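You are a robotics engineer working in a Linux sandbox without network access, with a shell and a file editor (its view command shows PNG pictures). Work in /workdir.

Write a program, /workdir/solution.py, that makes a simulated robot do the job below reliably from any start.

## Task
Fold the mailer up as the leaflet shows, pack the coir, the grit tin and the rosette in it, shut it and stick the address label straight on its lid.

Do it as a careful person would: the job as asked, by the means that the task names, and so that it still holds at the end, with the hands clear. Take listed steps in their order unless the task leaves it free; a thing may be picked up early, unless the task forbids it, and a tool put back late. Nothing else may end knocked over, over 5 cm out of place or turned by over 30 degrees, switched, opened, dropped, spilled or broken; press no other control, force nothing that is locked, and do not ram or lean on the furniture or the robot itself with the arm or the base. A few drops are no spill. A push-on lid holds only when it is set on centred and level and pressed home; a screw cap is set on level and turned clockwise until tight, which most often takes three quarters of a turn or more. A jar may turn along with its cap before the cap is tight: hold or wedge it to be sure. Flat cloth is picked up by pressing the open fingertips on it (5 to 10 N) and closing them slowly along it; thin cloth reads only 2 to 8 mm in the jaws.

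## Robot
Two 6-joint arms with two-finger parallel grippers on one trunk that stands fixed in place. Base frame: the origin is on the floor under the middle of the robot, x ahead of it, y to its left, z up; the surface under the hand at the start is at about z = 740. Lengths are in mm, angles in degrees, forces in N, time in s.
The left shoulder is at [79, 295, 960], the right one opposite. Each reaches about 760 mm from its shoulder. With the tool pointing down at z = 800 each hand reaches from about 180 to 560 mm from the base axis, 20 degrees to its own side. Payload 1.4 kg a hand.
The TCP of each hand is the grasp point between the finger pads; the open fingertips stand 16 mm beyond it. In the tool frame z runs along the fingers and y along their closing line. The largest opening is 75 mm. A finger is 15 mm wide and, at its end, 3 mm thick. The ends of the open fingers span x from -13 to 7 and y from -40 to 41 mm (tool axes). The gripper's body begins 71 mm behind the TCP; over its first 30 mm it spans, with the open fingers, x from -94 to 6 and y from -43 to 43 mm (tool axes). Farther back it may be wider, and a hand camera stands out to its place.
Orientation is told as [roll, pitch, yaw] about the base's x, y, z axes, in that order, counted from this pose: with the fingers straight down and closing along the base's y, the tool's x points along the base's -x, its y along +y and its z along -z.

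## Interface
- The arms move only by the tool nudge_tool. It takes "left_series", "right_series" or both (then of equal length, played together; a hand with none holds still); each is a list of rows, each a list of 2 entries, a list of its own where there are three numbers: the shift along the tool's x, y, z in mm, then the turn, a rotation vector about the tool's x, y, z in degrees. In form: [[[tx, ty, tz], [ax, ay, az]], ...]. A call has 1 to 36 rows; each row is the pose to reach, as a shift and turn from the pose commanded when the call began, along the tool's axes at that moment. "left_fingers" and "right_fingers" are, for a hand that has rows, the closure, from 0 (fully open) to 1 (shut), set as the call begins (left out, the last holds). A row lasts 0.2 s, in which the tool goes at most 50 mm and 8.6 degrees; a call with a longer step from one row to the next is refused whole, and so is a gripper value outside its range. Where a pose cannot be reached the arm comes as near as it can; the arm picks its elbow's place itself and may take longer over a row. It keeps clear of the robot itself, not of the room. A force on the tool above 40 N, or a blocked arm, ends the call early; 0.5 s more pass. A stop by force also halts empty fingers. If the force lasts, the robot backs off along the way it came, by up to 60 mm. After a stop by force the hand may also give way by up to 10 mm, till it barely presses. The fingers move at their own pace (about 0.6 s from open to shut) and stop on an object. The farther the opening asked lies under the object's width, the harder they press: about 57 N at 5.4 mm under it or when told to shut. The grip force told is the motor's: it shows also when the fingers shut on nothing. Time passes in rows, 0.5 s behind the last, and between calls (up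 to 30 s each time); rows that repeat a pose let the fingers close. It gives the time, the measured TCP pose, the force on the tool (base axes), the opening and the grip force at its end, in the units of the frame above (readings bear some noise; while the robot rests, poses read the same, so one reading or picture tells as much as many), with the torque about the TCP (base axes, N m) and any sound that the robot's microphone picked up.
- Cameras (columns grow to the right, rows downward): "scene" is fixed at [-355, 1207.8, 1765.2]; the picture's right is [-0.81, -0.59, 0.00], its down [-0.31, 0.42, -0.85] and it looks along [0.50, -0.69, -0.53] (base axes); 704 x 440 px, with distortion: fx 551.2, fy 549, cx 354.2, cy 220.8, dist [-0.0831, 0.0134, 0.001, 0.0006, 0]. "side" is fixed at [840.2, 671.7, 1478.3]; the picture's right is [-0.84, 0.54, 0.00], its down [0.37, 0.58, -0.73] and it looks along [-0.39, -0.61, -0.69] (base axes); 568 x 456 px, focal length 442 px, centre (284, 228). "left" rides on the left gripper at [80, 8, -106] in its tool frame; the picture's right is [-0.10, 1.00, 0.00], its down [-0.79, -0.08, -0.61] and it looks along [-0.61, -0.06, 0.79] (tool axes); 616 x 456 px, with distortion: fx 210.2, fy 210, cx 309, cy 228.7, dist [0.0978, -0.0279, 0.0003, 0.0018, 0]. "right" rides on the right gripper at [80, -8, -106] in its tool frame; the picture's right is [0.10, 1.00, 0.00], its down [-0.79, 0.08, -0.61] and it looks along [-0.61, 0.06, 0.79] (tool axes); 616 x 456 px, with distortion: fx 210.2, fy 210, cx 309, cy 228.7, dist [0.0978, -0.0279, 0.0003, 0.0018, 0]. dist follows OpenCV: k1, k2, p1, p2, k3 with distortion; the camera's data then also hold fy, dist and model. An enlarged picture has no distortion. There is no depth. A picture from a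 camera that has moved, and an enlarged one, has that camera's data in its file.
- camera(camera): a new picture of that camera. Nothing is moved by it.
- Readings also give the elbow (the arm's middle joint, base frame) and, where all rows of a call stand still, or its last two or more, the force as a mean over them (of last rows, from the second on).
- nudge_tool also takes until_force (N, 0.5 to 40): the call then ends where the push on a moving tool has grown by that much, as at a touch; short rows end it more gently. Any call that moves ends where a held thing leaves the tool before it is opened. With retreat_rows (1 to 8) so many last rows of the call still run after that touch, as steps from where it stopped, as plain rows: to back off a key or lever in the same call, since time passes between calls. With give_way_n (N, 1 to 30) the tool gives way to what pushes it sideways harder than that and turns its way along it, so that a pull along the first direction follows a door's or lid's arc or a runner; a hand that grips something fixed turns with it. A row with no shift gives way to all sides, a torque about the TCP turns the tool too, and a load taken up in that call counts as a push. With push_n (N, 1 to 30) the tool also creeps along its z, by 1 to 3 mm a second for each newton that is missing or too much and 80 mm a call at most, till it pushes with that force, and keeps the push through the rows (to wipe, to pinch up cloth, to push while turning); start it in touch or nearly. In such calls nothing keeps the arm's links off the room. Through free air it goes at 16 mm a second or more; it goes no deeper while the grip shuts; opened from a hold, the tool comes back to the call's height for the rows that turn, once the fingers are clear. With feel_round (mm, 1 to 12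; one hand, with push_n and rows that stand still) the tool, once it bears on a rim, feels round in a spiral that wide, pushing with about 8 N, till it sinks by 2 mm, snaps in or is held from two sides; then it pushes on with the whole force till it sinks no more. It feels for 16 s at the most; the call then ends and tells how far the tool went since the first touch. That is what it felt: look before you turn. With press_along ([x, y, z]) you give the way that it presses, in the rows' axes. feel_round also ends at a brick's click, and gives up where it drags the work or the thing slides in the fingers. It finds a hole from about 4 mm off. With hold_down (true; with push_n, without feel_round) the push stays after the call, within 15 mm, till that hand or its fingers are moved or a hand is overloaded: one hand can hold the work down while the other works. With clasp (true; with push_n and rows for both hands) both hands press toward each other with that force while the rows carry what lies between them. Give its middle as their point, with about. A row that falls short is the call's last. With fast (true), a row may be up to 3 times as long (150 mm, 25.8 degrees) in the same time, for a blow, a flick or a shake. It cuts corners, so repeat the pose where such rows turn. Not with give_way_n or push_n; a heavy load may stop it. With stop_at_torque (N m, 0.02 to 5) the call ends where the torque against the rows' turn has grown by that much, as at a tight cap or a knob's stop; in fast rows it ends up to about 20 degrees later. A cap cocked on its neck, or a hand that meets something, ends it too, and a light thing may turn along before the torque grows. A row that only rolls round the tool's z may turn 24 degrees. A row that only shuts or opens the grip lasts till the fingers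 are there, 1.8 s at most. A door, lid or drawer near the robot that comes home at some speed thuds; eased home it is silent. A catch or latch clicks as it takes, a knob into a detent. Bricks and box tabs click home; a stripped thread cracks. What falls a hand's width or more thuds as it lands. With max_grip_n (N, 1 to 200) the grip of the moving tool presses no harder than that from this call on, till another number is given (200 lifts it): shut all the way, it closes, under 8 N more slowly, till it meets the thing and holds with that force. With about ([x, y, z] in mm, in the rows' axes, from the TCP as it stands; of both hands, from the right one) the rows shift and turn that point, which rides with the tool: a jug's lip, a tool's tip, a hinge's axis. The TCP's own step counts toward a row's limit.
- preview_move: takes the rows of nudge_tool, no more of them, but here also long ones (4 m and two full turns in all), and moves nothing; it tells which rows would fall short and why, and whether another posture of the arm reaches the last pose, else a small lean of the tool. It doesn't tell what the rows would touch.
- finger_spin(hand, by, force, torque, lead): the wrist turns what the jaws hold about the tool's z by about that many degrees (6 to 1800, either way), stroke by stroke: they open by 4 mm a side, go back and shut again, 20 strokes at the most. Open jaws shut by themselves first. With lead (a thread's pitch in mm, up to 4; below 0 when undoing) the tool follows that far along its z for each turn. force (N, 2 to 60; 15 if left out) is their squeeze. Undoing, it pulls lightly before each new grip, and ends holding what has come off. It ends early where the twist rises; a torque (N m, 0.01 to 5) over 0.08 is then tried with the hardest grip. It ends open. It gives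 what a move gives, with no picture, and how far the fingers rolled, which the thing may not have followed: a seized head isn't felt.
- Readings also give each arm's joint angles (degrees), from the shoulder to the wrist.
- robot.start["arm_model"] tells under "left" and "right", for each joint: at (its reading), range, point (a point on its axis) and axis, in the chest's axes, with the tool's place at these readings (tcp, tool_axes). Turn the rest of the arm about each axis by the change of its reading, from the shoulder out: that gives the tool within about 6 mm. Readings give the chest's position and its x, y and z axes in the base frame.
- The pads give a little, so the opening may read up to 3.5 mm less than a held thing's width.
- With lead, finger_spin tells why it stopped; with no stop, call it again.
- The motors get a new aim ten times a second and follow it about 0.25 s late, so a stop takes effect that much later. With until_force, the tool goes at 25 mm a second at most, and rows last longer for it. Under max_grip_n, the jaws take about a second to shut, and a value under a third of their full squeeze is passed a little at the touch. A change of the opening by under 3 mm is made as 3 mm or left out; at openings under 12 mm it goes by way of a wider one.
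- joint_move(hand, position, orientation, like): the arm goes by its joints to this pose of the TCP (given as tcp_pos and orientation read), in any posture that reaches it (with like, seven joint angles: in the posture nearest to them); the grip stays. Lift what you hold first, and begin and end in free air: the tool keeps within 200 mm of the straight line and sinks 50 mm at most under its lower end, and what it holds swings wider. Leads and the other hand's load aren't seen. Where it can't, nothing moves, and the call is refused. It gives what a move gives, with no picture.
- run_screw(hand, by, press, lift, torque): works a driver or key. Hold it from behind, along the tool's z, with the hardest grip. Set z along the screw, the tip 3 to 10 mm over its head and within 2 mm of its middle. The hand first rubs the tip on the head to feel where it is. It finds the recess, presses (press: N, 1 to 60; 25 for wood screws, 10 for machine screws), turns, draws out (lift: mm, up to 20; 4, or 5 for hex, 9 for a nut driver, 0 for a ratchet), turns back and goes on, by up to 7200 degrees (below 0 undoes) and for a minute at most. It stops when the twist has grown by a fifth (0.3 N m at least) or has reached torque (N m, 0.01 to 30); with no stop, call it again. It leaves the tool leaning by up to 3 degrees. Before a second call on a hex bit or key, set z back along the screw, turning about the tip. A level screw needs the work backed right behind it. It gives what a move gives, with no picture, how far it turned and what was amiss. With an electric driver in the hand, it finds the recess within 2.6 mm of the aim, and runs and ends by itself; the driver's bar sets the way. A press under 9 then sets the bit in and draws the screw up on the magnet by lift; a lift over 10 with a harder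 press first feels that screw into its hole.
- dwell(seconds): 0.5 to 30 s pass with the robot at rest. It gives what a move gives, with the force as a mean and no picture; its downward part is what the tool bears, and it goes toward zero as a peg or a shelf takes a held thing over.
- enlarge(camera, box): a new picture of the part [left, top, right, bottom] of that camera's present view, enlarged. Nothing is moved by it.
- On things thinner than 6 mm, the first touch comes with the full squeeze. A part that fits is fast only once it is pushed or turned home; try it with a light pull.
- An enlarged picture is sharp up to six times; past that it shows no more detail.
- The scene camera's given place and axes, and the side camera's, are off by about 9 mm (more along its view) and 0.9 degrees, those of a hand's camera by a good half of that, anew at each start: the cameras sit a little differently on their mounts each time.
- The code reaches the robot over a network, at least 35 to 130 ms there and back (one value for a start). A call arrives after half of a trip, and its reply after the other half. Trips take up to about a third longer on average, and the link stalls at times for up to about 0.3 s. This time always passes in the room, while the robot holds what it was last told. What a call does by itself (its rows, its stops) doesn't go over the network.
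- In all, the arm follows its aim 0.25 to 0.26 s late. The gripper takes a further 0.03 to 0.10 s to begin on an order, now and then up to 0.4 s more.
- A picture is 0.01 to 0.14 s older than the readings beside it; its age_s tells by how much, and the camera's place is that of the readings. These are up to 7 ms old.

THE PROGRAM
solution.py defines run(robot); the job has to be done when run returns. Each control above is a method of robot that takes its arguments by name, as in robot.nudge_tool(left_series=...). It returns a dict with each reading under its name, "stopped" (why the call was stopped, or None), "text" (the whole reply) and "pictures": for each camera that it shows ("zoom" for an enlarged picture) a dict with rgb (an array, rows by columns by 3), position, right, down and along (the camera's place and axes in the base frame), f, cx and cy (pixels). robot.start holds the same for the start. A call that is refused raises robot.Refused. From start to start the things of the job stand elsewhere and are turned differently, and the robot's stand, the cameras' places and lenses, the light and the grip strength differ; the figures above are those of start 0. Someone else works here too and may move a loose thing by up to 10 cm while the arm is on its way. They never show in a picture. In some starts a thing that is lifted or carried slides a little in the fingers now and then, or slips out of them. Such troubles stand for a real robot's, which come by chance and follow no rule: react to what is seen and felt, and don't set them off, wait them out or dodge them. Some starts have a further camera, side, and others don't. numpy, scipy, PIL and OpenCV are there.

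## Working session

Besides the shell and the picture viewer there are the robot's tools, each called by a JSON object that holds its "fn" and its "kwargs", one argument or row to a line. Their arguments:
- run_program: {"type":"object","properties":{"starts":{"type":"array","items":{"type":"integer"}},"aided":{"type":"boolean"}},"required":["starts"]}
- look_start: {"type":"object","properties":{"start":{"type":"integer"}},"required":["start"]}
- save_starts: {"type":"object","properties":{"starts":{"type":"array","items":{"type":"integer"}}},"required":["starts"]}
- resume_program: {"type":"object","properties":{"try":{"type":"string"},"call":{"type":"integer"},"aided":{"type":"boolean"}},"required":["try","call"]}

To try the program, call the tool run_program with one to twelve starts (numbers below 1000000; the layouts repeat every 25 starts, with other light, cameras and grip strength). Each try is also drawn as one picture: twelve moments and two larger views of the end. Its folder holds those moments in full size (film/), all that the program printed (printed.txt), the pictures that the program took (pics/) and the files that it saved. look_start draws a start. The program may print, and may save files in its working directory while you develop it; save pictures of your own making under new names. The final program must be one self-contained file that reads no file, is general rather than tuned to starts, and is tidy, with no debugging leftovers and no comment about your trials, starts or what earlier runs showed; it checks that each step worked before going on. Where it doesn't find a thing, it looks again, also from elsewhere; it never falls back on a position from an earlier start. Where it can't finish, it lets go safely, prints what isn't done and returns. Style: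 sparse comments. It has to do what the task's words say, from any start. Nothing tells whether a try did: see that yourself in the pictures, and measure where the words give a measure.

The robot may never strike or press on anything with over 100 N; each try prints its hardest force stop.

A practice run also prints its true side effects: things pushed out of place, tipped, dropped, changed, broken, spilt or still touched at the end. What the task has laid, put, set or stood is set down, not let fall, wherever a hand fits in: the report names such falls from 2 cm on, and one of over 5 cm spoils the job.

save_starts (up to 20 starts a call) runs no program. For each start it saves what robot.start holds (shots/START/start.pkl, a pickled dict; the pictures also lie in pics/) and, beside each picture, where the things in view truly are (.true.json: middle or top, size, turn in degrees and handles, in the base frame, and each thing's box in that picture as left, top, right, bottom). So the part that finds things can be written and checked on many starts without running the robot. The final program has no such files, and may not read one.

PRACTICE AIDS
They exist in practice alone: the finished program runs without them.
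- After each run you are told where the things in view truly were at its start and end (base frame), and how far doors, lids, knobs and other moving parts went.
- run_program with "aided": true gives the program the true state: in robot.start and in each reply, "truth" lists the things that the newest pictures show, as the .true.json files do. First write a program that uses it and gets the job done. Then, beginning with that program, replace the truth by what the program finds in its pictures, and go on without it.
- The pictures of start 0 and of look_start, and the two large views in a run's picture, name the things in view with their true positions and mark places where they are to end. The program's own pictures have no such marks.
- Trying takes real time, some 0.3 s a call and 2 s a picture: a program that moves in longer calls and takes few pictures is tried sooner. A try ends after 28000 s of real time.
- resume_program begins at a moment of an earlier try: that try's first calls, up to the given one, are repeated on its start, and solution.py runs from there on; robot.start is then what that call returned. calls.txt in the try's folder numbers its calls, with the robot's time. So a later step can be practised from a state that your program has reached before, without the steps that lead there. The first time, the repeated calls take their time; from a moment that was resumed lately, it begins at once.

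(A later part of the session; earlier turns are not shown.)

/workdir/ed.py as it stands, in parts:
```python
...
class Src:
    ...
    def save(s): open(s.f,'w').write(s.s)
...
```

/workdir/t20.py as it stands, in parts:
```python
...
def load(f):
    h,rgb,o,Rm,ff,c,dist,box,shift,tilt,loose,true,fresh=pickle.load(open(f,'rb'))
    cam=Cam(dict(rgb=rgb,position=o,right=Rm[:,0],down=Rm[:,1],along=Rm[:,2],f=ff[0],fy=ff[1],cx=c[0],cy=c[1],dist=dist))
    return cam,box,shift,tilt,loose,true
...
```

```bash
cd /workdir && grep -n -A16 "^def seat" keep/job_173.py | cut -c1-220; for s in 31 32 33 34 35 37 45 49; do echo "######## $s"; W=130 ./sg 176_start$s first_side to_packing | grep "roll:257\|seat\|FAILED\|ALL\|== " | awk '/roll:257/{b[++n]=$0; next} {if(n){print b[n-1]; print b[n]; n=0} print}' | grep -v " sett " | head -22; done
```

```text
231:def seat(B,h,clicks):
232-    "Strokes the double wall down till its tabs are heard to click into their slots."
233-    M=B.place; S=lambda z: side_pose(M,h,100,z,ahead=-27,a=-8)
234-    for force in (10,16,7,12):
235-        B.go({h:S(38)},step=12,rest=1); B.settle(h,tries=1); B.jaws(h,0,6,max_grip_n=force); B.go({h:S(8)},step=4,rest=1)
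236-        B.sync(h); B.jaws(h,18,max_grip_n=200)
237-        if B.clicks>=clicks: break
238-    B.jaws(h,30); B.sync(h); B.leave(h,[S(50),S(100)]); B.expect(**{h+'_outer':85,h+'_top':82,h+'_inner':98})
239-def hold_side(B,h):
240-    S=lambda M,z: side_pose(M,h,100,z,ahead=-30,a=0)
241-    M=approach(B,h,lambda M:S(M,105),36,shift=5); B.go({h:S(M,85)},rest=1); B.settle(h); B.go({h:S(M,30)},rest=1); B.settle(h); B.jaws(h,0)
242-    need(B.width(h)>5,'the side wall was missed')
243-def side_poses(M,h): return [(h,side_pose(M,h,*v)) for v in ((235,165,30),(262,80,58),(160,57,62),(54,72,45,75),(100,92))]
244-def first_ears(B):
245-    h=B.first; o=OTHER[h]
246-    tow(B,o,spot(B,385,lambda M:ear_poses(M,h))); B.hold(o,18); B.expect(front=87); review(B,h)
247-    fold_ears(B,h); stand_walls(B,h); hold_ears(B,h); B.unhold(o,0*UP); let_go(B,o,30)
######## 31
== first_side /203 t=369
221 roll:257 insi L -25 97 24 F 4 -5 -4 w16.2 Ltop=74 Linn=98 x=355 y=-68 !! row 3 (left hand): the held thing left the tool
222 roll:257 insi L -25 97 26 F -2 2 -2 w16.2 x=358
223 seat:263 go L -23 100 21 F -5 -1 8 w16.5 Ltop=71 Linn=103 Rfe=88 Rbe=89 x=376 y=-71 yaw=-11
226 seat:263 jaws L -19 103 24 F -8 1 4 w13.4 Linn=110
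227 seat:265 go L -12 104 16 F -6 1 9 w11.8 Ltop=80 Linn=100 x=381 !! heard: click, click
228 seat:268 jaws L -9 104 16 F -4 1 6 w19.9
229 seat:270 jaws L -8 102 17 F 0 -2 1 w29.7 x=378
230 seat:270 leav L -27 97 101 F 0 1 -3 w30 x=366 y=-67 yaw=-8 tilt=0
== second_side /230 t=414
259 roll:257 insi R -12 91 21 F 3 -4 -4 w32.8 Rinn=58 x=387 y=-0
260 roll:257 insi R -10 97 28 F 4 -4 -5 w19 Rtop=79 Rinn=90 tilt=2
261 seat:263 go R -11 99 21 F -7 -1 12 w19.6 x=407 y=4 yaw=5
264 seat:263 jaws R -10 100 25 F -4 -7 4 w18.8
265 seat:268 jaws R 11 102 25 F -2 -4 3 w24.9 x=404 y=-6 yaw=3
266 seat:270 jaws R 20 103 26 F -3 -2 1 w31.1 x=399
267 seat:270 leav R -1 106 103 F 0 2 -3 w31.1 Rout=52 Rtop=57 Rinn=54 x=388 yaw=0
278 roll:257 insi R -11 80 33 F -4 6 14 w63.6 y=23
279 roll:257 insi R -9 81 37 F 1 1 2 w63.6 x=400 y=13
280 seat:263 go R -3 85 30 F -16 0 30 w63.3 Rtop=-6 Rinn=117 x=408
283 seat:263 jaws R 1 89 34 F -10 -7 17 w64.7 Rbe=124 Rout=78 Rtop=11 Rinn=104
284 seat:268 jaws R 18 125 22 F -3 -1 5 w70.6 Rbe=92 Rout=47 Rtop=31 Rinn=86 x=398 y=0 yaw=3
######## 32
== first_side /237 t=476
255 roll:257 insi R -23 95 26 F 2 -5 -4 w17.9 Lfe=90 Rtop=68 Rinn=104 x=386 y=93 !! row 3 (right hand): the held thing left the to
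256 roll:257 insi R -23 95 27 F -2 2 -3 w18.1
257 seat:263 go R 4 97 24 F -1 -2 4 w18.1 Rtop=70 x=393 yaw=-1
260 seat:263 jaws R 10 100 24 F 2 -8 -1 w10.3 Rinn=111
261 seat:265 go R 9 101 19 F -3 -1 12 w10.1 Rtop=75 Rinn=105
262 seat:267 shif R 12 101 16 F -9 3 27 w10.4 Rtop=90 Rinn=91 !! heard: click, click
263 seat:268 jaws R 13 98 17 F -10 2 25 w18.5 y=96
264 seat:270 jaws R 15 92 18 F -9 1 21 w30.2
265 seat:270 leav R -27 109 87 F 0 0 -3 w30.4
== second_side /265 t=522
297 roll:257 insi L -7 90 19 F 3 -4 -4 w32.2 Linn=59 x=380 y=-1
298 roll:257 insi L -7 96 26 F 4 -2 -6 w18.6 Ltop=77 Linn=94 y=2
299 seat:263 go L -6 101 20 F -6 -1 9 w18.9 x=398 y=-4 yaw=-5
302 seat:263 jaws L -6 101 25 F -3 -3 3 w18.5
303 seat:268 jaws L 26 103 28 F -3 0 2 w24.4 x=390 y=1 yaw=-3 tilt=2
304 seat:270 jaws L 29 103 29 F -2 0 2 w30.6 Linn=90
305 seat:270 leav L -4 102 99 F 0 1 -4 w30.4 Lout=52 Ltop=57 Linn=56 x=383 yaw=-1
315 roll:257 insi L -12 84 34 F -10 14 23 w62.3 Lfe=119 Lout=80 Ltop=-5 Linn=119 x=392 y=-27
316 roll:257 insi L -9 85 38 F 1 -1 8 w62.3 y=-20
317 seat:263 go L -6 83 40 F -10 7 9 w61.6 Ltop=-10 Linn=124 x=395 yaw=-7 !! row 5 (left hand): FORCE at 45 N 
318 seat:263 jaws L -4 84 40 F -4 3 9 w63.4 Lfe=116 Ltop=8 Linn=108
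######## 33
== first_side /188 t=354
205 roll:257 insi R -19 92 19 F 2 -4 -2 w31.6 Rinn=87 x=389 y=50
206 roll:257 insi R -18 98 25 F 4 -6 -4 w17.8 Rinn=98 y=47 tilt=2
207 seat:263 go R -14 101 21 F -4 0 5 w18.1 Rinn=100 x=405 y=51 yaw=4
210 seat:263 jaws R -11 103 25 F -4 -2 3 w12.4 Rout=90 Rtop=69 Rinn=111
211 seat:265 go R -9 104 17 F -4 -1 9 w12.7 y=54
212 seat:267 shif R -8 105 14 F -11 0 27 w12.7 Rtop=80 Rinn=100 !! heard: click, click
213 seat:268 jaws R -6 104 15 F -9 -3 26 w18.4
214 seat:270 jaws R -5 99 17 F -10 -3 20 w30 Lfe=93 Lbe=95 yaw=8
215 seat:270 leav R -24 107 91 F 0 1 -4 w30.5 Lfe=91 Lbe=92 x=396 y=50 yaw=-0 tilt=0
== second_side /215 t=398
247 roll:257 insi L -11 102 25 F 3 -2 -5 w18.4 Lbe=90 Ltop=69 Linn=109 !! row 3 (left hand): the held thing left the tool
248 roll:257 insi L -9 100 27 F 1 0 -3 w18.4
249 seat:263 go L 33 101 26 F 0 -1 4 w18.4
251 seat:263 jaws L 36 102 25 F -2 0 2 w8.6
252 seat:265 go L 34 103 22 F -9 2 21 w8.6 x=391
253 seat:267 shif L 35 104 21 F -12 3 27 w8.6 Ltop=72 y=-2
254 seat:267 shif L 35 103 22 F -12 3 27 w8.9
255 seat:268 jaws L 35 100 21 F -4 -1 16 w17.8 Ltop=86 Linn=94 x=394 !! heard: click, click
256 seat:270 jaws L 36 96 21 F -3 -1 15 w29.4
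257 seat:270 leav L -17 105 90 F 1 0 -4 w29.7 y=0
== to_packing /257 t=462
######## 34
== first_side /220 t=393
238 roll:257 insi R -23 96 30 F 3 -7 -5 w16.3 Rinn=98 y=140 !! row 3 (right hand): the held thing left the tool
239 roll:257 insi R -23 97 28 F -3 4 1 w16.7
240 seat:263 go R -11 99 23 F -3 1 3 w16.3 Lfe=89 Rout=90 Rtop=70 Rinn=105 x=417 y=143 yaw=3
243 seat:263 jaws R -8 102 25 F -6 2 3 w11 Rinn=110
244 seat:265 go R -7 102 19 F -5 1 14 w11.8 y=146
245 seat:267 shif R -6 104 17 F -10 2 26 w12.2 Rtop=80 Rinn=100 !! heard: click, click
246 seat:268 jaws R -4 102 18 F -10 -1 23 w18.2 Rinn=98 y=148 yaw=6
247 seat:270 jaws R -2 98 19 F -10 0 20 w30
248 seat:270 leav R -18 105 87 F 1 -1 -3 w30.4 x=406 y=142 yaw=-1
== second_side /248 t=438
281 roll:257 insi L -8 97 28 F 4 -3 -4 w18.2 Ltop=69 Linn=109 !! row 3 (left hand): the held thing left the tool
282 roll:257 insi L -7 98 28 F -3 2 0 w18.2
283 seat:263 go L 36 98 25 F 0 -1 4 w18.2
285 seat:263 jaws L 38 99 25 F -4 2 3 w10.3
286 seat:265 go L 39 99 21 F -8 4 22 w10.3 x=387
287 seat:267 shif L 38 100 21 F -11 4 27 w10.3
288 seat:267 shif L 38 100 21 F -10 4 28 w10.3 y=-1
289 seat:268 jaws L 40 96 22 F -7 1 18 w18.2
290 seat:263 go L 33 100 22 F 2 -1 0 w18.2
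293 seat:263 jaws L 29 100 22 F 1 -2 -1 w8.7 y=3
294 seat:265 go L 29 101 18 F -8 3 25 w8.7 Ltop=72 y=1
######## 35
== first_side /271 t=485
289 roll:257 insi R -13 90 20 F 3 -5 -1 w32.1 Rinn=88 y=42
290 roll:257 insi R -14 96 27 F 3 -4 -3 w17.8 Rtop=70 Rinn=101
291 seat:263 go R -1 98 22 F -2 -1 2 w17.8 Lfe=87 Lbe=88 Rinn=104 x=381 y=39 yaw=5
293 seat:263 jaws R 2 101 25 F -3 1 1 w11.5 Rinn=111 x=384
294 seat:265 go R 3 102 19 F -6 2 20 w12 Rtop=74 Rinn=106 y=42
295 seat:267 shif R 5 104 18 F -10 2 27 w12.2 Rtop=83 Rinn=97 !! heard: click, click
296 seat:268 jaws R 7 101 19 F -8 0 20 w18.3 Rtop=88 Rinn=92
297 seat:270 jaws R 9 97 20 F -5 -2 16 w30.2
298 seat:270 leav R -34 96 95 F 0 1 -3 w30.2 x=381
== second_side /298 t=531
333 roll:257 insi L -12 101 25 F 4 -4 -4 w18.5 Ltop=70 Linn=109 !! row 3 (left hand): the held thing left the tool
334 roll:257 insi L -10 101 26 F 2 -2 -2 w18.5
335 seat:263 go L 29 103 25 F -1 0 3 w18.5
338 seat:263 jaws L 31 101 25 F -3 -1 3 w8.6 Ltop=77 Linn=103 y=6
339 seat:265 go L 32 102 21 F -10 1 21 w8.6 y=3
340 seat:267 shif L 32 102 20 F -13 1 26 w8.6 x=393
341 seat:267 shif L 32 102 20 F -12 1 25 w8.6
342 seat:268 jaws L 33 100 20 F -5 -3 16 w17.4 Ltop=82 Linn=97 !! heard: click, click
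343 seat:270 jaws L 36 97 23 F -1 0 0 w29.6 !! left h..(row 1: the arm can't take that pose from this posture; short by 0.0 mm and
344 seat:270 leav L -8 114 85 F 1 0 -2 w29.6 x=383 yaw=0
== to_packing /344 t=601
######## 37
== first_side /187 t=353
204 roll:257 insi R -21 91 20 F 4 -6 -3 w32.2 Rinn=62 y=63
205 roll:257 insi R -23 95 27 F 3 -5 -5 w19.2 Rtop=79 Rinn=91 y=60
206 seat:263 go R -21 100 21 F 0 0 -3 w17.8 Lfe=89 Rtop=69 Rinn=110 x=399 yaw=1 !! row 4 (right hand): the held thing left the too
207 seat:263 jaws R -25 99 21 F -2 2 -1 w11.5 Lbe=89
208 seat:265 go R -15 102 12 F -7 -2 15 w11.5 Rtop=78 Rinn=102 x=403
209 seat:267 shif R -13 102 13 F -10 4 28 w11.8 yaw=3
210 seat:267 shif R -13 102 13 F -10 4 27 w11.8
211 seat:268 jaws R -12 100 14 F -8 -1 21 w17.8 x=406
212 seat:263 go R -8 104 18 F 1 -4 -3 w18.1
215 seat:263 jaws R -6 101 25 F 0 -4 -1 w11.5 Rtop=80 !! heard: click, click
216 seat:265 go R -6 102 18 F -4 -2 12 w11.5 x=408 y=59
217 seat:268 jaws R -4 103 18 F -6 0 10 w18.1
218 seat:270 jaws R -6 103 18 F -4 -2 9 w30
219 seat:270 leav R -35 104 95 F 2 0 -2 w30.3 x=402
== second_side /219 t=406
252 roll:257 insi L -8 89 20 F 3 -5 -4 w32.6 Linn=58 x=386 y=2
253 roll:257 insi L -10 94 26 F 4 -4 -5 w19.6 Ltop=80 Linn=88 y=5
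254 seat:263 go L -9 97 20 F -8 -1 13 w19.6 x=404 y=-1 yaw=-6
257 seat:263 jaws L -9 98 24 F -8 -3 5 w18.9
258 seat:268 jaws L 13 100 25 F -7 -1 4 w25.2 x=403 y=6 yaw=-4 tilt=1
259 seat:270 jaws L 20 102 26 F -2 -2 3 w31.1 x=400
######## 45
== first_side /202 t=376
220 roll:257 insi L -24 99 24 F 3 -4 -5 w18.2 Ltop=72 Linn=102 !! row 3 (left hand): the held thing left the tool
221 roll:257 insi L -21 99 27 F 2 -4 -3 w18.2
222 seat:263 go L 24 100 28 F 0 -1 4 w18.2 back=90
224 seat:263 jaws L 25 99 25 F -1 0 4 w14.9 Rbe=90
225 seat:265 go L 25 100 19 F -8 5 24 w15 Rfe=90
226 seat:267 shif L 26 100 19 F -9 5 27 w15.2
227 seat:267 shif L 26 100 19 F -8 4 27 w15.2
228 seat:268 jaws L 27 98 20 F -7 3 22 w21.3
229 seat:263 go L 27 97 22 F 0 -3 2 w21
232 seat:263 jaws L 22 100 22 F 1 -1 -1 w13.1 Ltop=70 Linn=106
233 seat:265 go L 23 102 18 F -5 2 25 w11.4 Linn=108
234 seat:267 shif L 23 101 18 F -5 3 27 w11.4
235 seat:267 shif L 23 101 18 F -5 4 27 w11.2
236 seat:268 jaws L 23 99 19 F -5 2 21 w19.4
237 seat:263 go L 23 100 20 F -3 2 4 w19
240 seat:263 jaws L 22 102 24 F 1 -1 0 w9.8
241 seat:265 go L 23 102 17 F -9 7 18 w9.9 Ltop=82 Linn=98 !! heard: click, click
242 seat:268 jaws L 25 99 18 F -7 4 15 w18.1 Linn=96
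243 seat:270 jaws L 26 94 18 F -5 1 11 w30.1
244 seat:270 leav L -17 97 93 F 1 0 -4 w30.1
== second_side /244 t=442
######## 49
== first_side /380 t=643
397 roll:257 insi L -18 90 18 F 4 -6 -4 w31.9 Lbe=90 Linn=91 x=383 y=-78
398 roll:257 insi L -19 98 24 F 3 -6 -4 w17.9 Ltop=71 Linn=101
399 seat:263 go L 4 100 21 F -1 -1 2 w17.9 Ltop=68 Linn=105 x=392 y=-75 yaw=1
402 seat:263 jaws L 14 103 25 F -2 0 2 w10.1 Linn=112
403 seat:265 go L 16 103 20 F -9 5 15 w9.4 Ltop=71 Linn=109
404 seat:267 shif L 14 104 18 F -12 8 27 w9.4 y=-78
405 seat:267 shif L 14 104 18 F -10 6 27 w9.4
406 seat:268 jaws L 16 101 19 F -6 1 19 w18.5 Ltop=81 Linn=98 x=394 !! heard: click, click
407 seat:270 jaws L 18 96 20 F -4 -1 16 w30.2 Rfe=88
408 seat:270 leav L -25 104 91 F 0 -1 -2 w30.4
== second_side /408 t=690
440 roll:257 insi R -10 97 25 F 4 -3 -4 w18.9 Rtop=74 Rinn=99 y=-0 !! row 3 (right hand): the held thing left the tool
441 roll:257 insi R -9 97 27 F 3 -2 -3 w18.9
442 seat:263 go R 26 100 25 F -1 -1 3 w18.9 x=386
445 seat:263 jaws R 31 99 25 F -1 -2 4 w15.7
446 seat:265 go R 32 99 18 F -6 3 15 w16.2 Ltop=79 y=2
447 seat:267 shif R 33 100 18 F -10 3 27 w16.2 x=389 y=4
448 seat:267 shif R 33 99 18 F -9 3 27 w16.2
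449 seat:268 jaws R 33 97 19 F -5 -1 17 w22.1 yaw=3
450 seat:263 go R 31 101 20 F 1 -2 -2 w22.4 x=386 y=-0 yaw=1
453 seat:263 jaws R 30 99 22 F -1 0 -1 w15 Rtop=71 Rinn=103
```

```bash
cd /workdir && ls runs | cut -c1-3 | uniq -c | tail -14 | tr '\n' ' '; cat > t23.py <<'E'
import glob,re,sys
for d in sorted(glob.glob('runs/1[67]*')):
    if not ('165'<=d[5:8]<='175'): continue
    try: L=open(d+'/log.txt').read().split('\n')
    except: continue
    A={}; out=None; mx={}
    for l in L:
        for k,v in re.findall(r'([LR](?:top|inn|out))=(-?\d+)(?![\d/])',l) if 'LOOK' not in l else []: A[k]=int(v); mx[k]=max(mx.get(k,0),int(v))
        m=re.match(r'\d+ (\w+):\d+ (\w+) ([LR]) (-?\d+) (-?\d+) (-?\d+) F .*? w([\d.]+)',l)
        if m and m[1]=='seat':
            h=m[3]
            if out is None: out='%s %s max%d start(%s,%s)'%(d[5:],h,mx.get(h+'top',0),pa.get(h+'top'),pa.get(h+'inn'))
            if m[2] in('jaws','go','shif') and float(m[7])<17.3: out+=' %s z%s w%.0f(%s,%s)%s'%(m[2][0],m[6],float(m[7]),A.get(h+'top'),A.get(h+'inn'),'CLICK' if 'click' in l else '')
            elif 'click' in l: out+=' CLICK'
        elif m and out: print(out[:230]); out=None
        pa=dict(A)
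    if out: print(out[:230])
E
python3 t23.py | tail -70
```

```text
      1 163       1 164       1 165       1 166       1 167       1 168       1 169       2 170       4 171       8 172       6 173       8 174       1 175      12 176 170_start8 R max65 start(38,66) j z76 w0(36,86) g z75 w0(36,86) g z75 w0(43,78)
172_start0 R max86 start(68,112) j z47 w10(69,111) g z41 w10(78,103) j z46 w9(78,103) g z42 w9(78,103) j z47 w9(78,103) g z43 w9(78,103)
172_start0 L max91 start(68,112) j z47 w12(71,102) g z40 w12(71,102) j z48 w9(70,110) g z40 w9(70,110) j z48 w9(70,110) g z42 w9(70,110)
172_start0 L max91 start(-2,114)
172_start20 R max18 start(-4,129) g z42 w17(32,132) j z49 w16(38,132) g z37 w12(48,126) j z48 w9(58,122) g z36 w9(58,122)
172_start20 R max58 start(4,109)
172_start24 L max69 start(69,111) j z47 w9(65,115) g z38 w9(65,115) j z48 w8(61,118) g z40 w8(61,118) j z48 w8(61,119) g z42 w8(61,119)
172_start24 L max69 start(-2,114)
172_start3 R max82 start(69,111) j z47 w9(72,108) g z41 w9(72,108) j z47 w9(69,111) g z42 w9(69,111) j z47 w9(71,109) g z42 w9(71,109)
172_start3 R max82 start(-1,112)
172_start8 R max71 start(68,112) j z48 w9(69,111) g z38 w9(69,111) j z48 w9(61,117) g z40 w9(64,117) j z47 w9(62,117) g z40 w9(62,117)
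172_start8 R max71 start(-4,113)
173_start2 R max74 start(71,100) g z34 w16(71,102) j z36 w9(72,108) g z15 w10(80,101)CLICK
173_start20 R max92 start(74,98) j z37 w16(72,103) g z15 w16(72,103) j z37 w15(74,102) g z13 w11(71,109) j z36 w9(77,105) g z31 w9(79,101) j z36 w10(79,101) g z13 w10(79,101)CLICK
173_start20 L max99 start(80,88) j z37 w9(72,109) g z20 w9(82,99)CLICK
174_start1 R max77 start(73,99) j z38 w13(73,104) g z15 w9(73,108) j z35 w9(70,110) g z13 w9(75,105) j z36 w10(75,105) g z13 w10(75,105) j z37 w9(75,105) g z15 w9(78,102)
174_start1 L max92 start(79,91) j z37 w16(75,97) g z15 w16(75,99) j z11 w17(75,99) g z29 w17(75,99) j z36 w9(70,110) g z14 w9(73,107) j z37 w10(77,105) g z13 w10(81,100)CLICK
174_start11 R max72 start(72,101) g z34 w17(70,101) j z37 w9(70,111) g z23 w9(70,109) j z34 w9(67,112) g z20 w9(70,110) j z32 w9(67,113) g z11 w10(67,113) j z37 w9(68,112) g z24 w9(68,112)
174_start11 R max72 start(2,112)
174_start3 R max98 start(69,110) j z37 w9(74,106) g z15 w10(83,97)CLICK
174_start3 L max98 start(74,98) g z36 w17(74,98) j z38 w15(74,101) g z16 w16(74,101) j z37 w9(70,111) g z19 w9(81,99)CLICK
174_start4 R max75 start(75,97) j z38 w10(70,110) g z17 w10(73,107) j z36 w9(69,111) g z23 w9(69,111) j z33 w9(70,110) g z11 w10(73,107) j z37 w9(73,107) g z18 w9(77,103)
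174_start4 L max92 start(76,94) j z38 w15(73,100) g z17 w15(73,100) j z35 w10(69,110) g z15 w9(80,100)CLICK
174_start5 L max82 start(70,102) g z35 w17(70,100) j z37 w12(70,106) g z13 w10(73,106) j z36 w9(73,106) g z20 w9(80,100)CLICK
174_start5 R max98 start(73,100) j z39 w13(73,100) g z14 w9(82,100)CLICK
174_start8 R max4 start(4,23) j z38 w3(4,23) g z17 w3(4,23) j z36 w2(4,23) g z16 w3(4,23) j z36 w3(4,23) g z14 w3(4,23) j z37 w3(4,23) g z17 w3(4,23)
174_start8 R max42 start(42,128) j z36 w13(51,124) g z13 w9(59,121) j z37 w9(57,122) g z19 w9(60,119) j z35 w10(54,121) g z12 w10(59,121) j z37 w10(56,122) g z21 w9(60,122)
175_start11 R max72 start(72,100) j z24 w10(68,112) g z18 w10(68,110) s z16 w11(81,99)CLICK
```

```bash
cd /workdir && W=150 ./sg 176_start34 pack | head -90
```

```text
== pack /306 t=526
307 scout:87 trav L -17 378 194 F -5 -1 -1 w0
308 SPY coir None
308 SPY grit tin None
308 SPY rosette err [-2.7  3.4]  [381.0, 493.0, 766.0] 0
309 scout:87 trav L -124 379 198 F -3 -1 0 w0
310 SPY coir err [-6.4  2. ] r1.6 [228.0, 423.0, 760.0] 0
310 SPY grit tin err [-7.5  1.3]  [305.0, 459.0, 760.0] 0
311 close_in:97 trav L -108 456 88 F -1 -1 2 w74.9
312 close_in:97 trav L -102 453 82 F -2 0 3 w74.9
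313 SPY grit tin err [-4.4  2.1]  [305.0, 459.0, 760.0] 0
314 fetch:330 go L -100 453 48 F 0 0 2 w74.9
315 fetch:330 sett L -97 451 45 F -2 -1 2 w74.9
316 fetch:330 go L -99 452 17 F 0 -1 3 w74.9
317 fetch:330 sett L -97 450 16 F -1 1 1 w74.9
318 fetch:330 feel L -97 450 12 F 0 0 3 w74.9
319 fetch:330 feel L -98 450 10 F -2 -1 5 w74.9
320 fetch:332 go L -98 450 11 F 0 0 -2 w74.9
321 fetch:332 jaws L -97 450 11 F 2 2 -1 w49.8
322 fetch:333 go L -93 450 70 F 0 0 -4 w49.8
323 put:337 trav L 0 187 87 F -7 3 0 w49.8
324 put:337 trav L -4 189 94 F 0 -1 -4 w49.8
325 approach:72 trav L 0 17 97 F -7 5 -1 w49.8
326 approach:72 trav L -2 20 100 F 0 -1 -5 w49.8
327 put:337 LOOK L q0.25 err 1 -1 r0.4 t0 Rtop=87/79
328 look:61 go L 2 16 138 F 1 0 -3 w49.8
329 look:61 trav L -57 215 173 F 6 0 0 w49.8
330 put:337 LOOK L q0.46 err 2 0 r0.2 t0 Rtop=88/79 Rinn=92/100
331 approach:72 trav L 0 18 103 F -8 5 -2 w49.8
332 put:337 LOOK L q0.28 err 0 2 r0.2 t0 Rtop=87/79
333 put:337 sett L -1 19 103 F 2 -2 -2 w49.8
334 put:337 sett L -1 19 104 F 3 -3 -2 w49.8
335 put:338 go L -8 15 9 F -5 6 2 w49.8
336 put:339 jaws L -7 15 10 F 0 0 0 w57.8
337 put:339 go L 0 16 112 F 0 -1 -3 w57.8
338 close_in:97 trav L -20 487 99 F -7 -3 0 w66.5
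339 close_in:97 trav L -22 487 87 F 1 0 2 w66.5
340 SPY rosette err [-4.2  7.3]  [381.0, 493.0, 766.0] 0
341 fetch:330 go L -25 490 53 F 0 0 2 w66.5
342 fetch:330 sett L -23 490 46 F -5 -3 1 w66.5
343 fetch:330 sett L -20 490 45 F -7 -3 1 w66.5
344 fetch:330 go L -20 491 16 F 0 -1 4 w66.5
345 fetch:330 sett L -20 489 16 F 2 2 1 w66.5
346 fetch:330 feel L -21 489 10 F 0 0 3 w66.5
347 fetch:330 feel L -21 490 10 F -2 -1 7 w66.5
348 fetch:332 go L -21 490 10 F 1 1 2 w66.5
349 fetch:332 jaws L -20 490 10 F 1 0 0 w43.7
350 fetch:333 go L -17 489 69 F 0 0 -3 w43.3
351 put:337 trav L 2 189 87 F -6 3 0 w43.3
352 put:337 trav L -3 190 95 F 2 0 -4 w43.3
353 approach:72 trav L 1 63 100 F -8 5 0 w43.3
354 put:337 LOOK L q0.26 err 1 0 r0.8 t0 
355 put:337 sett L -1 64 101 F 6 -5 -1 w43.3
356 put:337 sett L -3 65 105 F 4 -3 -1 w43.3
357 put:338 go L -10 64 9 F -3 4 2 w43.3
358 put:339 jaws L -10 64 10 F 0 1 0 w51.7
359 put:339 go L -2 61 111 F 1 -1 -4 w51.7
360 close_in:97 trav L -183 415 98 F 4 0 -1 w67.6
361 close_in:97 trav L -180 416 87 F 0 0 2 w67.6
362 SPY coir err [-2.   2.6] r0.1 [228.0, 423.0, 760.0] 0
363 fetch:330 go L -178 423 54 F -1 -1 3 w67.6
364 fetch:330 sett L -175 418 47 F -2 -1 2 w67.6
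365 fetch:330 sett L -173 418 47 F -5 0 2 w67.6
366 fetch:330 go L -174 419 18 F 0 0 2 w67.6
367 fetch:330 sett L -174 418 18 F -4 -1 4 w67.6
368 fetch:330 feel L -174 419 13 F -2 0 5 w67.3
369 fetch:330 feel L -173 419 13 F -1 -1 7 w67.3
370 fetch:332 go L -173 419 17 F 0 1 -3 w67.6
371 fetch:332 jaws L -173 418 18 F 1 0 -1 w43.3
372 fetch:333 go L -168 417 74 F 1 2 -3 w43.3
373 put:337 trav L 2 188 89 F -6 1 0 w43.3
374 put:337 trav L -2 188 97 F 3 0 -2 w43.3
375 approach:72 trav L 2 -56 99 F -7 6 -1 w43.3
376 approach:72 trav L 0 -52 102 F 8 -5 -1 w43.3
377 put:337 LOOK L q0.27 err 3 3 r-0.7 t0 Rtop=88/79 Rinn=93/100
378 put:337 sett L -2 -50 105 F 2 -1 -3 w43.3
379 put:337 sett L -2 -49 107 F 1 0 -4 w43.3
380 put:338 go L -7 -43 22 F -5 4 16 w43.3
381 put:339 jaws L -7 -44 24 F -1 1 0 w51.3
382 put:339 go L 1 -36 118 F 1 0 -4 w51.3
383 approach:72 trav L -11 23 139 F 7 -6 -1 w0
384 unpacked:342 LOOK L q0.42 err 2 0 r0.5 t0 
385 SPY coir None
385 SPY grit tin None
385 SPY rosette err [ 2.2 -1. ]  [388.0, 72.0, 760.0] 0
386 scout:87 trav L -12 379 214 F -6 -2 -2 w0
387 scout:87 trav L -18 379 201 F 3 0 2 w0
388 SPY coir None
388 SPY grit tin None
389 scout:87 trav L -124 376 205 F -4 -1 0 w0
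```

```bash
cd /workdir && W=150 ./sg 176_start49 to_packing | head -48
```

```text
== to_packing /457 t=766
458 to_packing:309 trav R -58 218 169 F 1 0 -3 w30.2 front=89
459 to_packing:311 trav R -44 208 169 F -5 2 -2 w30.2
460 tow:182 go L 2 102 29 F -5 2 1 w8.5 x=402 y=12
461 let_go:235 jaws L 2 102 29 F -3 1 1 w39.5
462 let_go:235 leav L 7 99 132 F 0 -1 -4 w39.5
463 approach:72 trav L -46 214 168 F 2 0 -2 w39.5
464 to_packing:311 LOOK L q0.52 err 0 1 r-1.1 t0 Ltop=87/78 Linn=91/102 Rtop=88/81 Rinn=92/98
== pack /464 t=776
465 scout:87 trav L -5 375 195 F -6 -2 -2 w0
466 SPY coir err [-3.8  6.7] r1.1 [708.0, 210.0, 760.0] 0
466 SPY grit tin err [-2.7  6. ]  [625.0, 229.0, 760.0] 0
466 SPY rosette err [-7.   6.4]  [544.0, 249.0, 766.0] 0
467 close_in:97 trav L 221 214 84 F -13 2 1 w74.6
468 SPY grit tin err [ 0.8 -0.3]  [625.0, 229.0, 760.0] 0
469 fetch:330 go L 221 208 49 F -3 1 2 w74.6
470 fetch:330 sett L 222 208 47 F 0 0 3 w74.6
471 fetch:330 sett L 219 208 43 F 8 0 0 w74.6
472 fetch:330 go L 220 207 17 F 0 0 3 w74.6
473 fetch:330 feel L 220 208 11 F -3 1 6 w74.5
474 fetch:332 go L 220 208 12 F -8 1 5 w74.5
475 fetch:332 jaws L 223 207 13 F -3 1 3 w0
the grit tin was missed
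476 pack:354 jaws L 224 207 13 F 1 0 1 w12
477 pack:354 go L 227 206 119 F -5 1 -2 w12
478 approach:72 trav L 105 112 124 F 1 -1 -2 w0 lid=-9 x=325 y=-107 yaw=21
479 approach:72 trav L 104 114 136 F -2 3 -2 w0 x=328 y=-111 yaw=19
480 unpacked:342 LOOK L q0.05 err 122 100 r-17.6 t0 lid=-17/-11 Ltop=87/78 Rtop=87/81 Rinn=92/98
481 look:61 go L 101 117 143 F 0 0 -3 w0 lid=-11
482 look:61 trav L 129 316 171 F 5 -3 1 w0
483 unpacked:342 LOOK L q0.11 err 122 93 r-17.5 t0 Rtop=88/81 Rinn=92/98
484 approach:72 trav L 67 121 139 F 1 10 2 w0 lid=-18 tuck=3 Lwin=-8 x=316 y=-231 yaw=31
485 unpacked:342 LOOK L q0.05 err 62 98 r-12.0 t0 Lwin=-1/-8 Ltop=87/78 Linn=91/102 Rtop=87/81
486 approach:72 trav L 81 125 137 F 14 7 7 w0 lid=-20 tuck=10 Lwin=-16 x=348 y=-296 yaw=49 !! left h..(row 3: the arm would meet the other arm; short 
487 approach:72 trav L 81 125 137 F 14 11 4 w0 !! left h..(row 1: the arm would meet the other arm; short by 24.0 mm and 1.0 degrees)
488 approach:72 trav L 81 125 137 F 13 9 4 w0 !! left h..(row 1: the arm would meet the other arm; short by 12.0 mm and 1.0 degrees)
489 approach:72 trav L 80 125 137 F 14 9 4 w0 !! left h..(row 1: the arm would meet the other arm; short by 23.0 mm and 1.0 degrees)
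490 approach:72 trav L 80 125 137 F 13 9 5 w0 !! left h..(row 1: the arm would meet the other arm; short by 35.0 mm and 2.0 degrees)
491 approach:72 trav L 80 125 137 F 13 9 5 w0 !! left h..(row 1: the arm would meet the other arm; short by 23.0 mm and 1.0 degrees)
FAILED pack a hand did not get through: out of reach
  ALL front 89 | back 91 | lid -20 | tuck 10 | left front ear 90 | left back ear 90 | left wing -16 | left outer 90 | left top 78 | left inner 102 | r
494 release:503 go L 69 112 153 F 4 -2 0 w0 tuck=-4 Lwin=-9 x=345 y=-298 !! left h..(row 3: joint 4 at its end ; short by 10.0 mm and 0.0 degrees)
495 release:501 jaws R 69 -49 170 F -7 2 5 w57.6 Lwin=-6
496 release:503 go R 60 -54 196 F 0 2 -3 w57.9 lid=-17 tuck=-1 x=349 y=-295 yaw=46
497 approach:72 trav L 137 233 173 F -1 -8 2 w0
498 approach:72 trav L 133 232 173 F 0 7 -2 w0
499 take_stock:508 LOOK L q0.12 err 23 57 r-16.5 t0 back=89/91 lid=-23/-17 tuck=16/-1 Lwin=5/-6 Ltop=87/78 Linn=91/102 Rwin=-7/2
500 approach:72 trav L 82 189 174 F 3 8 -2 w0
```

```bash
cd /workdir && ls runs/176_start34 runs/176_start34/pics | head -30; ls runs/176_start34/pics | tail -22 | tr '\n' ' '; ls runs/176_start49/pics | tail -32| tr '\n' ' '; cat cat.py | head -20
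```

```text
runs/176_start34:
calls.txt
film
film.png
log.txt
looks
pics
printed.txt
solution.py
z1l.png
z1r.png
z2l.png
z2r.png

runs/176_start34/pics:
000_left.json
000_left.png
000_right.json
000_right.png
000_scene.json
000_scene.png
000_side.json
000_side.png
003_left.json
003_left.png
004_right.json
004_right.png
005_left.json
005_left.png
006_right.json
608_left.json 608_left.png 610_left.json 610_left.png 612_left.json 612_left.png 614_left.json 614_left.png 617_left.json 617_left.png 619_left.json 619_left.png 621_left.json 621_left.png 625_left.json 625_left.png 626_left.json 626_left.png 627_left.json 627_left.png 628_right.json 628_right.png 545_left.json 545_left.png 546_right.json 546_right.png 552_left.json 552_left.png 555_left.json 555_left.png 558_right.json 558_right.png 561_left.json 561_left.png 564_left.json 564_left.png 567_left.json 567_left.png 570_left.json 570_left.png 572_left.json 572_left.png 575_left.json 575_left.png 578_left.json 578_left.png 581_left.json 581_left.png 584_left.json 584_left.png 589_left.json 589_left.png 590_right.json 590_right.png import sys,glob
from PIL import Image
d=sorted(glob.glob('/workdir/runs/*'))[-1] if not sys.argv[1].isdigit() else glob.glob('/workdir/runs/%s_*'%sys.argv[1])[0]
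names=[a for a in sys.argv[1:] if not a.isdigit()]
fs=[f for n in names for f in sorted(glob.glob(d+'/'+n+'.png'))]
ims=[Image.open(f) for f in fs]; n=len(ims); c=1 if n==1 else 2 if n<=4 else 3 if n<=9 else 4
w=min(704,1600//c); h=int(w*max(i.size[1]/i.size[0] for i in ims))
W=Image.new('RGB',(w*c,h*((n+c-1)//c)))
for j,i in enumerate(ims): W.paste(i.resize((w,int(w*i.size[1]/i.size[0])),Image.LANCZOS),((j%c)*w,(j//c)*h))
W.save('/workdir/v/a.png'); print(d,[f.split('/')[-1] for f in fs])
```

```bash
cd /workdir && ls runs/176_start34/pics | grep png | awk -F_ '$1>375 && $1<390' | tr '\n' ' '; ls runs/176_start49/pics | grep png | awk -F_ '$1>463 && $1<482' | tr '\n' ' '; python3 -c "
from PIL import Image
import glob
fs=[glob.glob('runs/176_start34/pics/%d_left.png'%n)[0] for n in (377,384)]+[glob.glob('runs/176_start49/pics/%d_left.png'%n)[0] for n in (468,480)]
W=Image.new('RGB',(1232,912))
for j,f in enumerate(fs): W.paste(Image.open(f),((j%2)*616,(j//2)*456))
W.save('v/a.png')"
```

```text
377_left.png 385_left.png 470_right.png 473_right.png Traceback (most recent call last):
  File "<string>", line 4, in <module>
    fs=[glob.glob('runs/176_start34/pics/%d_left.png'%n)[0] for n in (377,384)]+[glob.glob('runs/176_start49/pics/%d_left.png'%n)[0] for n in (468,480)]
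        ~~~~~~~~~~~~~~~~~~~~~~~~~~~~~~~~~~~~~~~~~~~~~~~~^^^
IndexError: list index out of range
```

View /workdir/v/a.png

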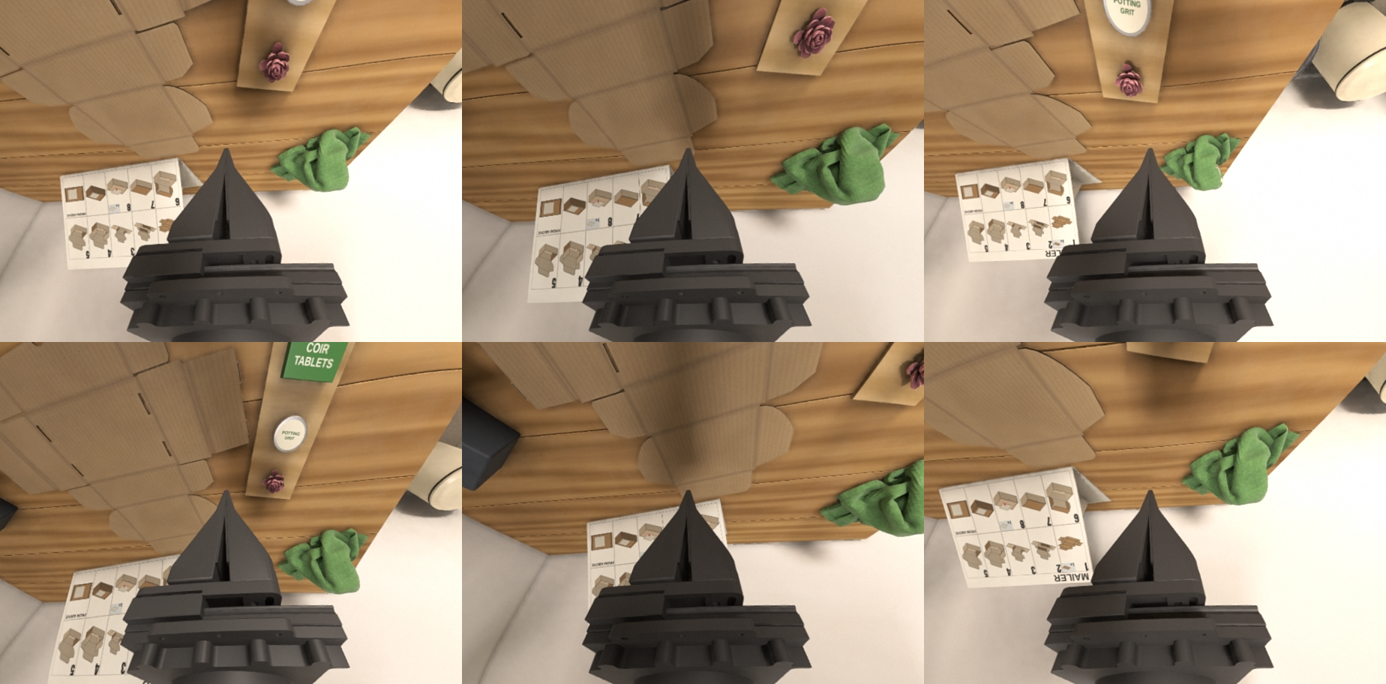

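```bash
cd /workdir && cat > mont.py <<'E'
import sys,glob,pickle
from PIL import Image
from see import *
ims=[]
for a in sys.argv[1:]:
    if '_' in a: d=a; continue
    ims.append(Image.fromarray(pickle.load(open(sorted(glob.glob('runs/%s/looks/%03d*.pkl'%(d,int(a))))[0],'rb'))[1]))
c=2 if len(ims)<=4 else 3; w=616 if c==2 else 510; h=w*456//616
W=Image.new('RGB',(w*c,h*((len(ims)+c-1)//c)))
for j,i in enumerate(ims): W.paste(i.resize((w,h),Image.LANCZOS),((j%c)*w,(j//c)*h))
W.save('v/a.png')
E
python3 mont.py 176_start34 377 384 176_start49 468 480; grep -n -A1 "^47[0-9] \|^46[89] " runs/176_start49/calls.txt | cut -c1-150 | head -5; cat runs/176_start49/printed.txt | tail -20 | cut -c1-300
```

```text
468:468 783.8 s camera
469:469 785.1 s nudge_tool
470:470 786.2 s nudge_tool
471:471 787.2 s nudge_tool
472:472 788.6 s nudge_tool
```

View /workdir/v/a.png

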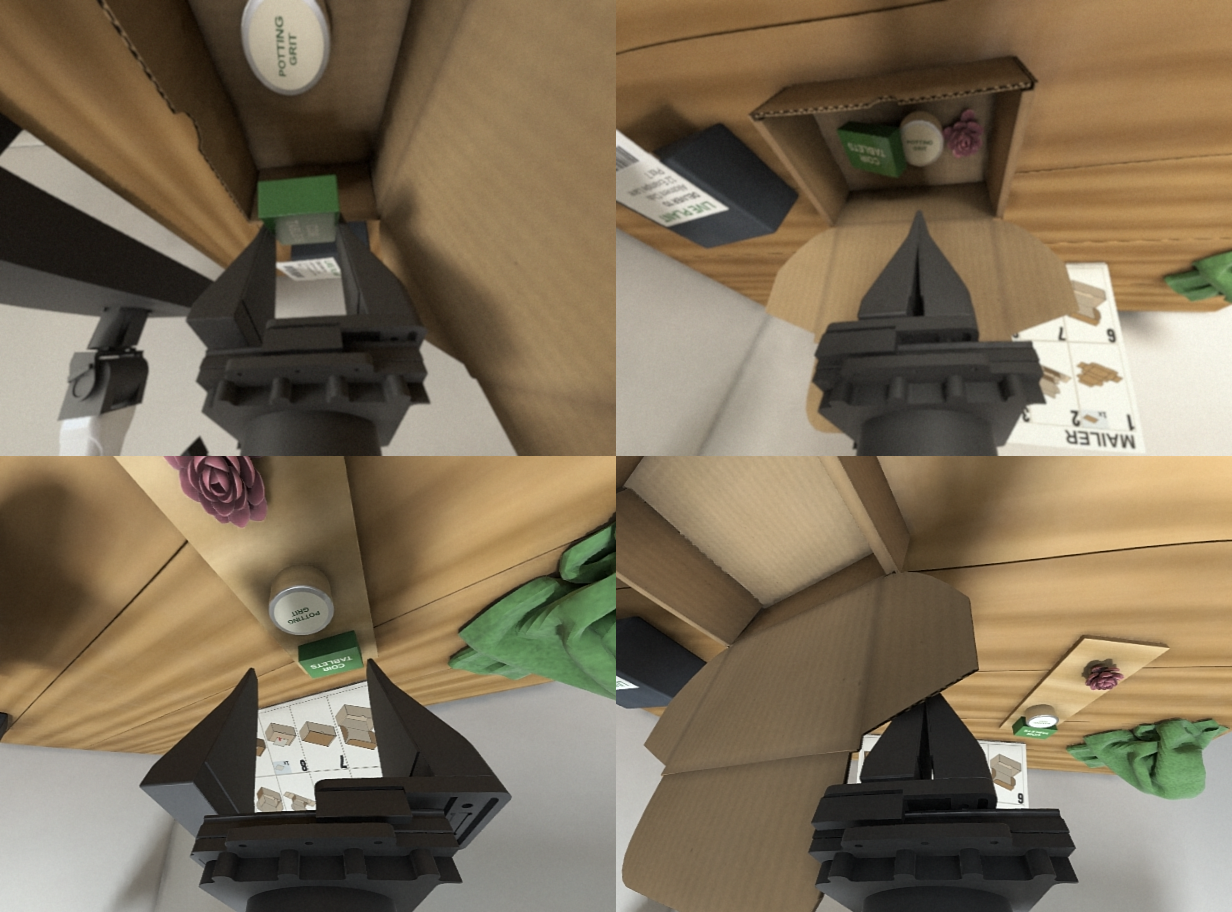

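```bash
cd /workdir && W=140 ./sg 176_start30 second_ears | head -34; echo; W=140 ./sg 176_start32 first_ears | head -50
```

```text
== second_ears /160 t=285
161 approach:72 trav L -93 203 171 F 1 0 -2 w0
162 second_ears:291 LOOK L q0.53 err -1 1 r0.3 t0 front=91/88 back=93/92
163 tow:182 go R 2 103 13 F 3 -3 1 w2.2 Rfe=89 Rbe=89 x=405 y=-68 yaw=1
164 approach:72 trav L -74 212 168 F 4 -1 1 w0
165 second_ears:292 LOOK L q0.52 err -1 -1 r0.1 t0 
166 fold_ear:198 trav L 41 210 108 F -7 1 1 w0
167 fold_ear:198 trav L 50 204 112 F -6 2 0 w0
168 fold_ear:198 go L 166 148 54 F -1 0 1 w0 !! left h..(row 6: the arm can't take that pose from this posture; short by 8.0 mm and 1.0 degr
169 fold_ear:198 go L 106 119 25 F 10 -1 -3 w0
170 fold_ear:199 go L 58 62 51 F -3 2 2 w0 Lbe=5 x=401 y=-71 yaw=3
171 fold_ear:200 go L 20 104 110 F 0 -1 -4 w0
172 fold_ear:201 LOOK L q0.43 err 1 1 r0.0 t0 Lbe=4/5
173 fold_ear:198 trav L 37 210 116 F -7 0 1 w0
174 fold_ear:198 trav L 42 207 113 F -7 2 0 w0
175 fold_ear:198 go L 109 121 18 F 11 -2 -5 w0
176 fold_ear:199 go L 59 62 47 F -5 3 3 w0
177 fold_ear:200 go L 20 104 109 F 0 0 -5 w0
178 fold_ear:201 LOOK L q0.42 err 1 2 r-0.3 t0 Lbe=3/6
179 fold_ear:198 trav L 46 207 112 F -8 -1 1 w0
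180 fold_ear:198 go L 110 119 17 F 12 -2 -4 w0
181 fold_ear:199 go L 58 63 48 F -5 2 2 w0 x=403
182 fold_ear:200 go L 23 103 107 F 1 0 -4 w0
183 fold_ear:201 LOOK L q0.41 err 1 1 r-0.6 t0 Lbe=3/6
FAILED second_ears the left back ear does not stay in
  ALL front 88 | back 92 | lid -12 | left back ear 6 | right front ear 90 | right back ear 90 | right wing 3 | M [402.3 -71.9] 3
186 release:503 go L 12 110 154 F 1 0 -4 w0
187 release:501 jaws R 3 101 13 F -1 0 3 w30.1 front=62 Rfe=84
188 release:503 go R -7 99 150 F 0 0 -3 w30.1
189 approach:72 trav L -52 221 172 F -6 1 -3 w0 front=51
190 take_stock:508 LOOK L q0.56 err 1 0 r-0.7 t0 front=51/51 back=92/92 lid=-14/-12 tuck=2/0 Lfe=-0/-0? Lwin=12/-0 Rfe=85/84 Rwin=2/3
191 approach:72 trav R -61 215 172 F -6 -4 -2 w0
192 take_stock:508 LOOK R q0.53 err -1 -1 r-0.8 t0 front=51/51? back=92/92? lid=-14/-12? tuck=2/0? Lfe=-1/-0 Lwin=-0/-0 Rfe=85/84 Rwin=4/3
== raise_front /192 t=364

== first_ears /124 t=213
125 tow:182 go R -79 48 43 F 2 2 8 w7 x=383 y=46 yaw=7
126 anchor:282 hold R -79 48 43 F 0 3 11 w7
127 anchor:282 hold R -78 50 40 F 2 -2 13 w6.8
128 anchor:282 hold R -78 50 35 F 3 -3 13 w6.8
129 anchor:282 hold R -78 51 32 F 2 -4 10 w6.6
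130 approach:72 trav L -39 212 167 F -5 -1 -2 w0
131 anchor:283 LOOK L q0.46 err 1 1 r0.8 t0 front=75/75 back=87/87 lid=-26/-26?
132 approach:72 trav L -57 216 167 F 5 -1 0 w0
133 set_front:212 LOOK L q0.48 err 1 0 r0.6 t0 front=76/75 back=86/87 lid=-25/-26? Lfe=1/1 Lbe=-32/-36?
134 set_front:214 go R -69 52 31 F -1 -2 9 w6 front=87 x=374 y=34 yaw=4
135 approach:72 trav L -57 225 167 F -3 0 0 w0
136 set_front:212 LOOK L q0.50 err 3 1 r0.8 t0 front=88/87 back=86/86 lid=-26/-25 Lfe=2/1 Lbe=-33/-36?
137 fold_ear:198 trav L 42 211 109 F -5 -1 1 w0
138 fold_ear:198 go L 129 125 19 F 10 0 -3 w0
139 fold_ear:199 go L 95 102 35 F -6 5 3 w0 front=100 back=75 Lbe=74 x=353 y=13 yaw=-0 tilt=2
140 fold_ear:200 go L 62 120 100 F 0 0 -5 w0 back=90 lid=-24 Lbe=38 Lwin=-0 x=347 y=16 yaw=3 tilt=0
141 fold_ear:201 LOOK L q0.28 err 5 1 r0.3 t0 front=93/99 Lbe=41/38
142 fold_ear:198 trav L 49 209 111 F -5 -1 0 w0
143 fold_ear:198 go L 96 158 19 F 0 1 -2 w0
144 fold_ear:199 go L 62 64 31 F -7 2 4 w0 back=80 Lbe=172
145 fold_ear:200 go L 31 103 99 F 0 -1 -5 w0 Lbe=92 Rtop=1
146 fold_ear:201 LOOK L q0.42 err 0 1 r-0.1 t0 Lbe=92/92
147 fold_ear:198 trav L -75 159 102 F 1 0 -3 w0
148 fold_ear:198 trav L -81 156 110 F 1 1 -3 w0 Rbe=-37
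149 fold_ear:198 go L -83 156 36 F 0 1 3 w0
150 fold_ear:199 go L -81 76 26 F 3 2 -3 w0 back=82 Lfe=23 x=355 y=8 yaw=-0
151 fold_ear:200 go L -26 103 103 F 0 0 -3 w0 front=98 Lfe=8 y=12 yaw=2
152 fold_ear:201 LOOK L q0.43 err 0 0 r-0.1 t0 Lfe=7/8 Lbe=91/91
153 fold_ear:198 trav L -79 151 112 F 4 -2 0 w0
154 fold_ear:198 go L -83 155 36 F -1 -1 4 w0
155 fold_ear:199 go L -84 75 25 F 2 3 -2 w0 Lfe=25 x=358 y=8 yaw=-1
156 fold_ear:200 go L -27 89 104 F 2 0 -2 w0 Lfe=11 x=361 y=20 yaw=2 tilt=2
157 fold_ear:201 LOOK L q0.39 err -2 0 r0.1 t2 Lfe=11/11 Lbe=92/91
158 fold_ear:198 trav L -80 154 111 F 4 -1 0 w0 Rbe=-34
159 fold_ear:198 go L -82 156 37 F -1 0 3 w0
160 fold_ear:199 go L -75 88 28 F 1 7 5 w0 front=94 Lfe=49 Lout=-2 y=5
161 fold_ear:200 go L -26 112 103 F 1 0 -4 w0 Lfe=41 x=367
162 fold_ear:201 LOOK L q0.40 err 0 0 r0.4 t1 Lfe=41/41 Lbe=90/91
FAILED first_ears the left front ear does not stay in
  ALL front 95 | back 84 | lid -24 | left front ear 41 | left back ear 91 | right back ear -34 | M [366.8   6.7] 1
165 release:503 go L -27 115 148 F 0 -1 -4 w0 tilt=0
166 release:501 jaws R -85 49 24 F 0 1 4 w30.3 front=64 Lfe=24 Lout=0 x=373
167 release:503 go R -81 53 148 F 0 0 -3 w30.2 front=57
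168 approach:72 trav R -68 211 174 F 5 1 1 w0
169 take_stock:508 LOOK R q0.50 err 0 -1 r0.2 t0 front=56/57 back=84/83? lid=-22/-22 tuck=1/0? Lfe=24/24 Lwin=-1/-0 Rfe=1/0 Rwin=4/1?
170 approach:72 trav L -58 213 172 F 4 -2 0 w0
171 take_stock:508 LOOK L q0.45 err -1 0 r0.4 t0 front=56/57? back=84/83? lid=-22/-22? tuck=1/0? Lfe=23/24 Lwin=13/-0 Rfe=1/0 Rwin=-0/1
== raise_front /171 t=340
172 take_front:155 trav R -84 52 116 F 1 1 5 w75 back=84
```

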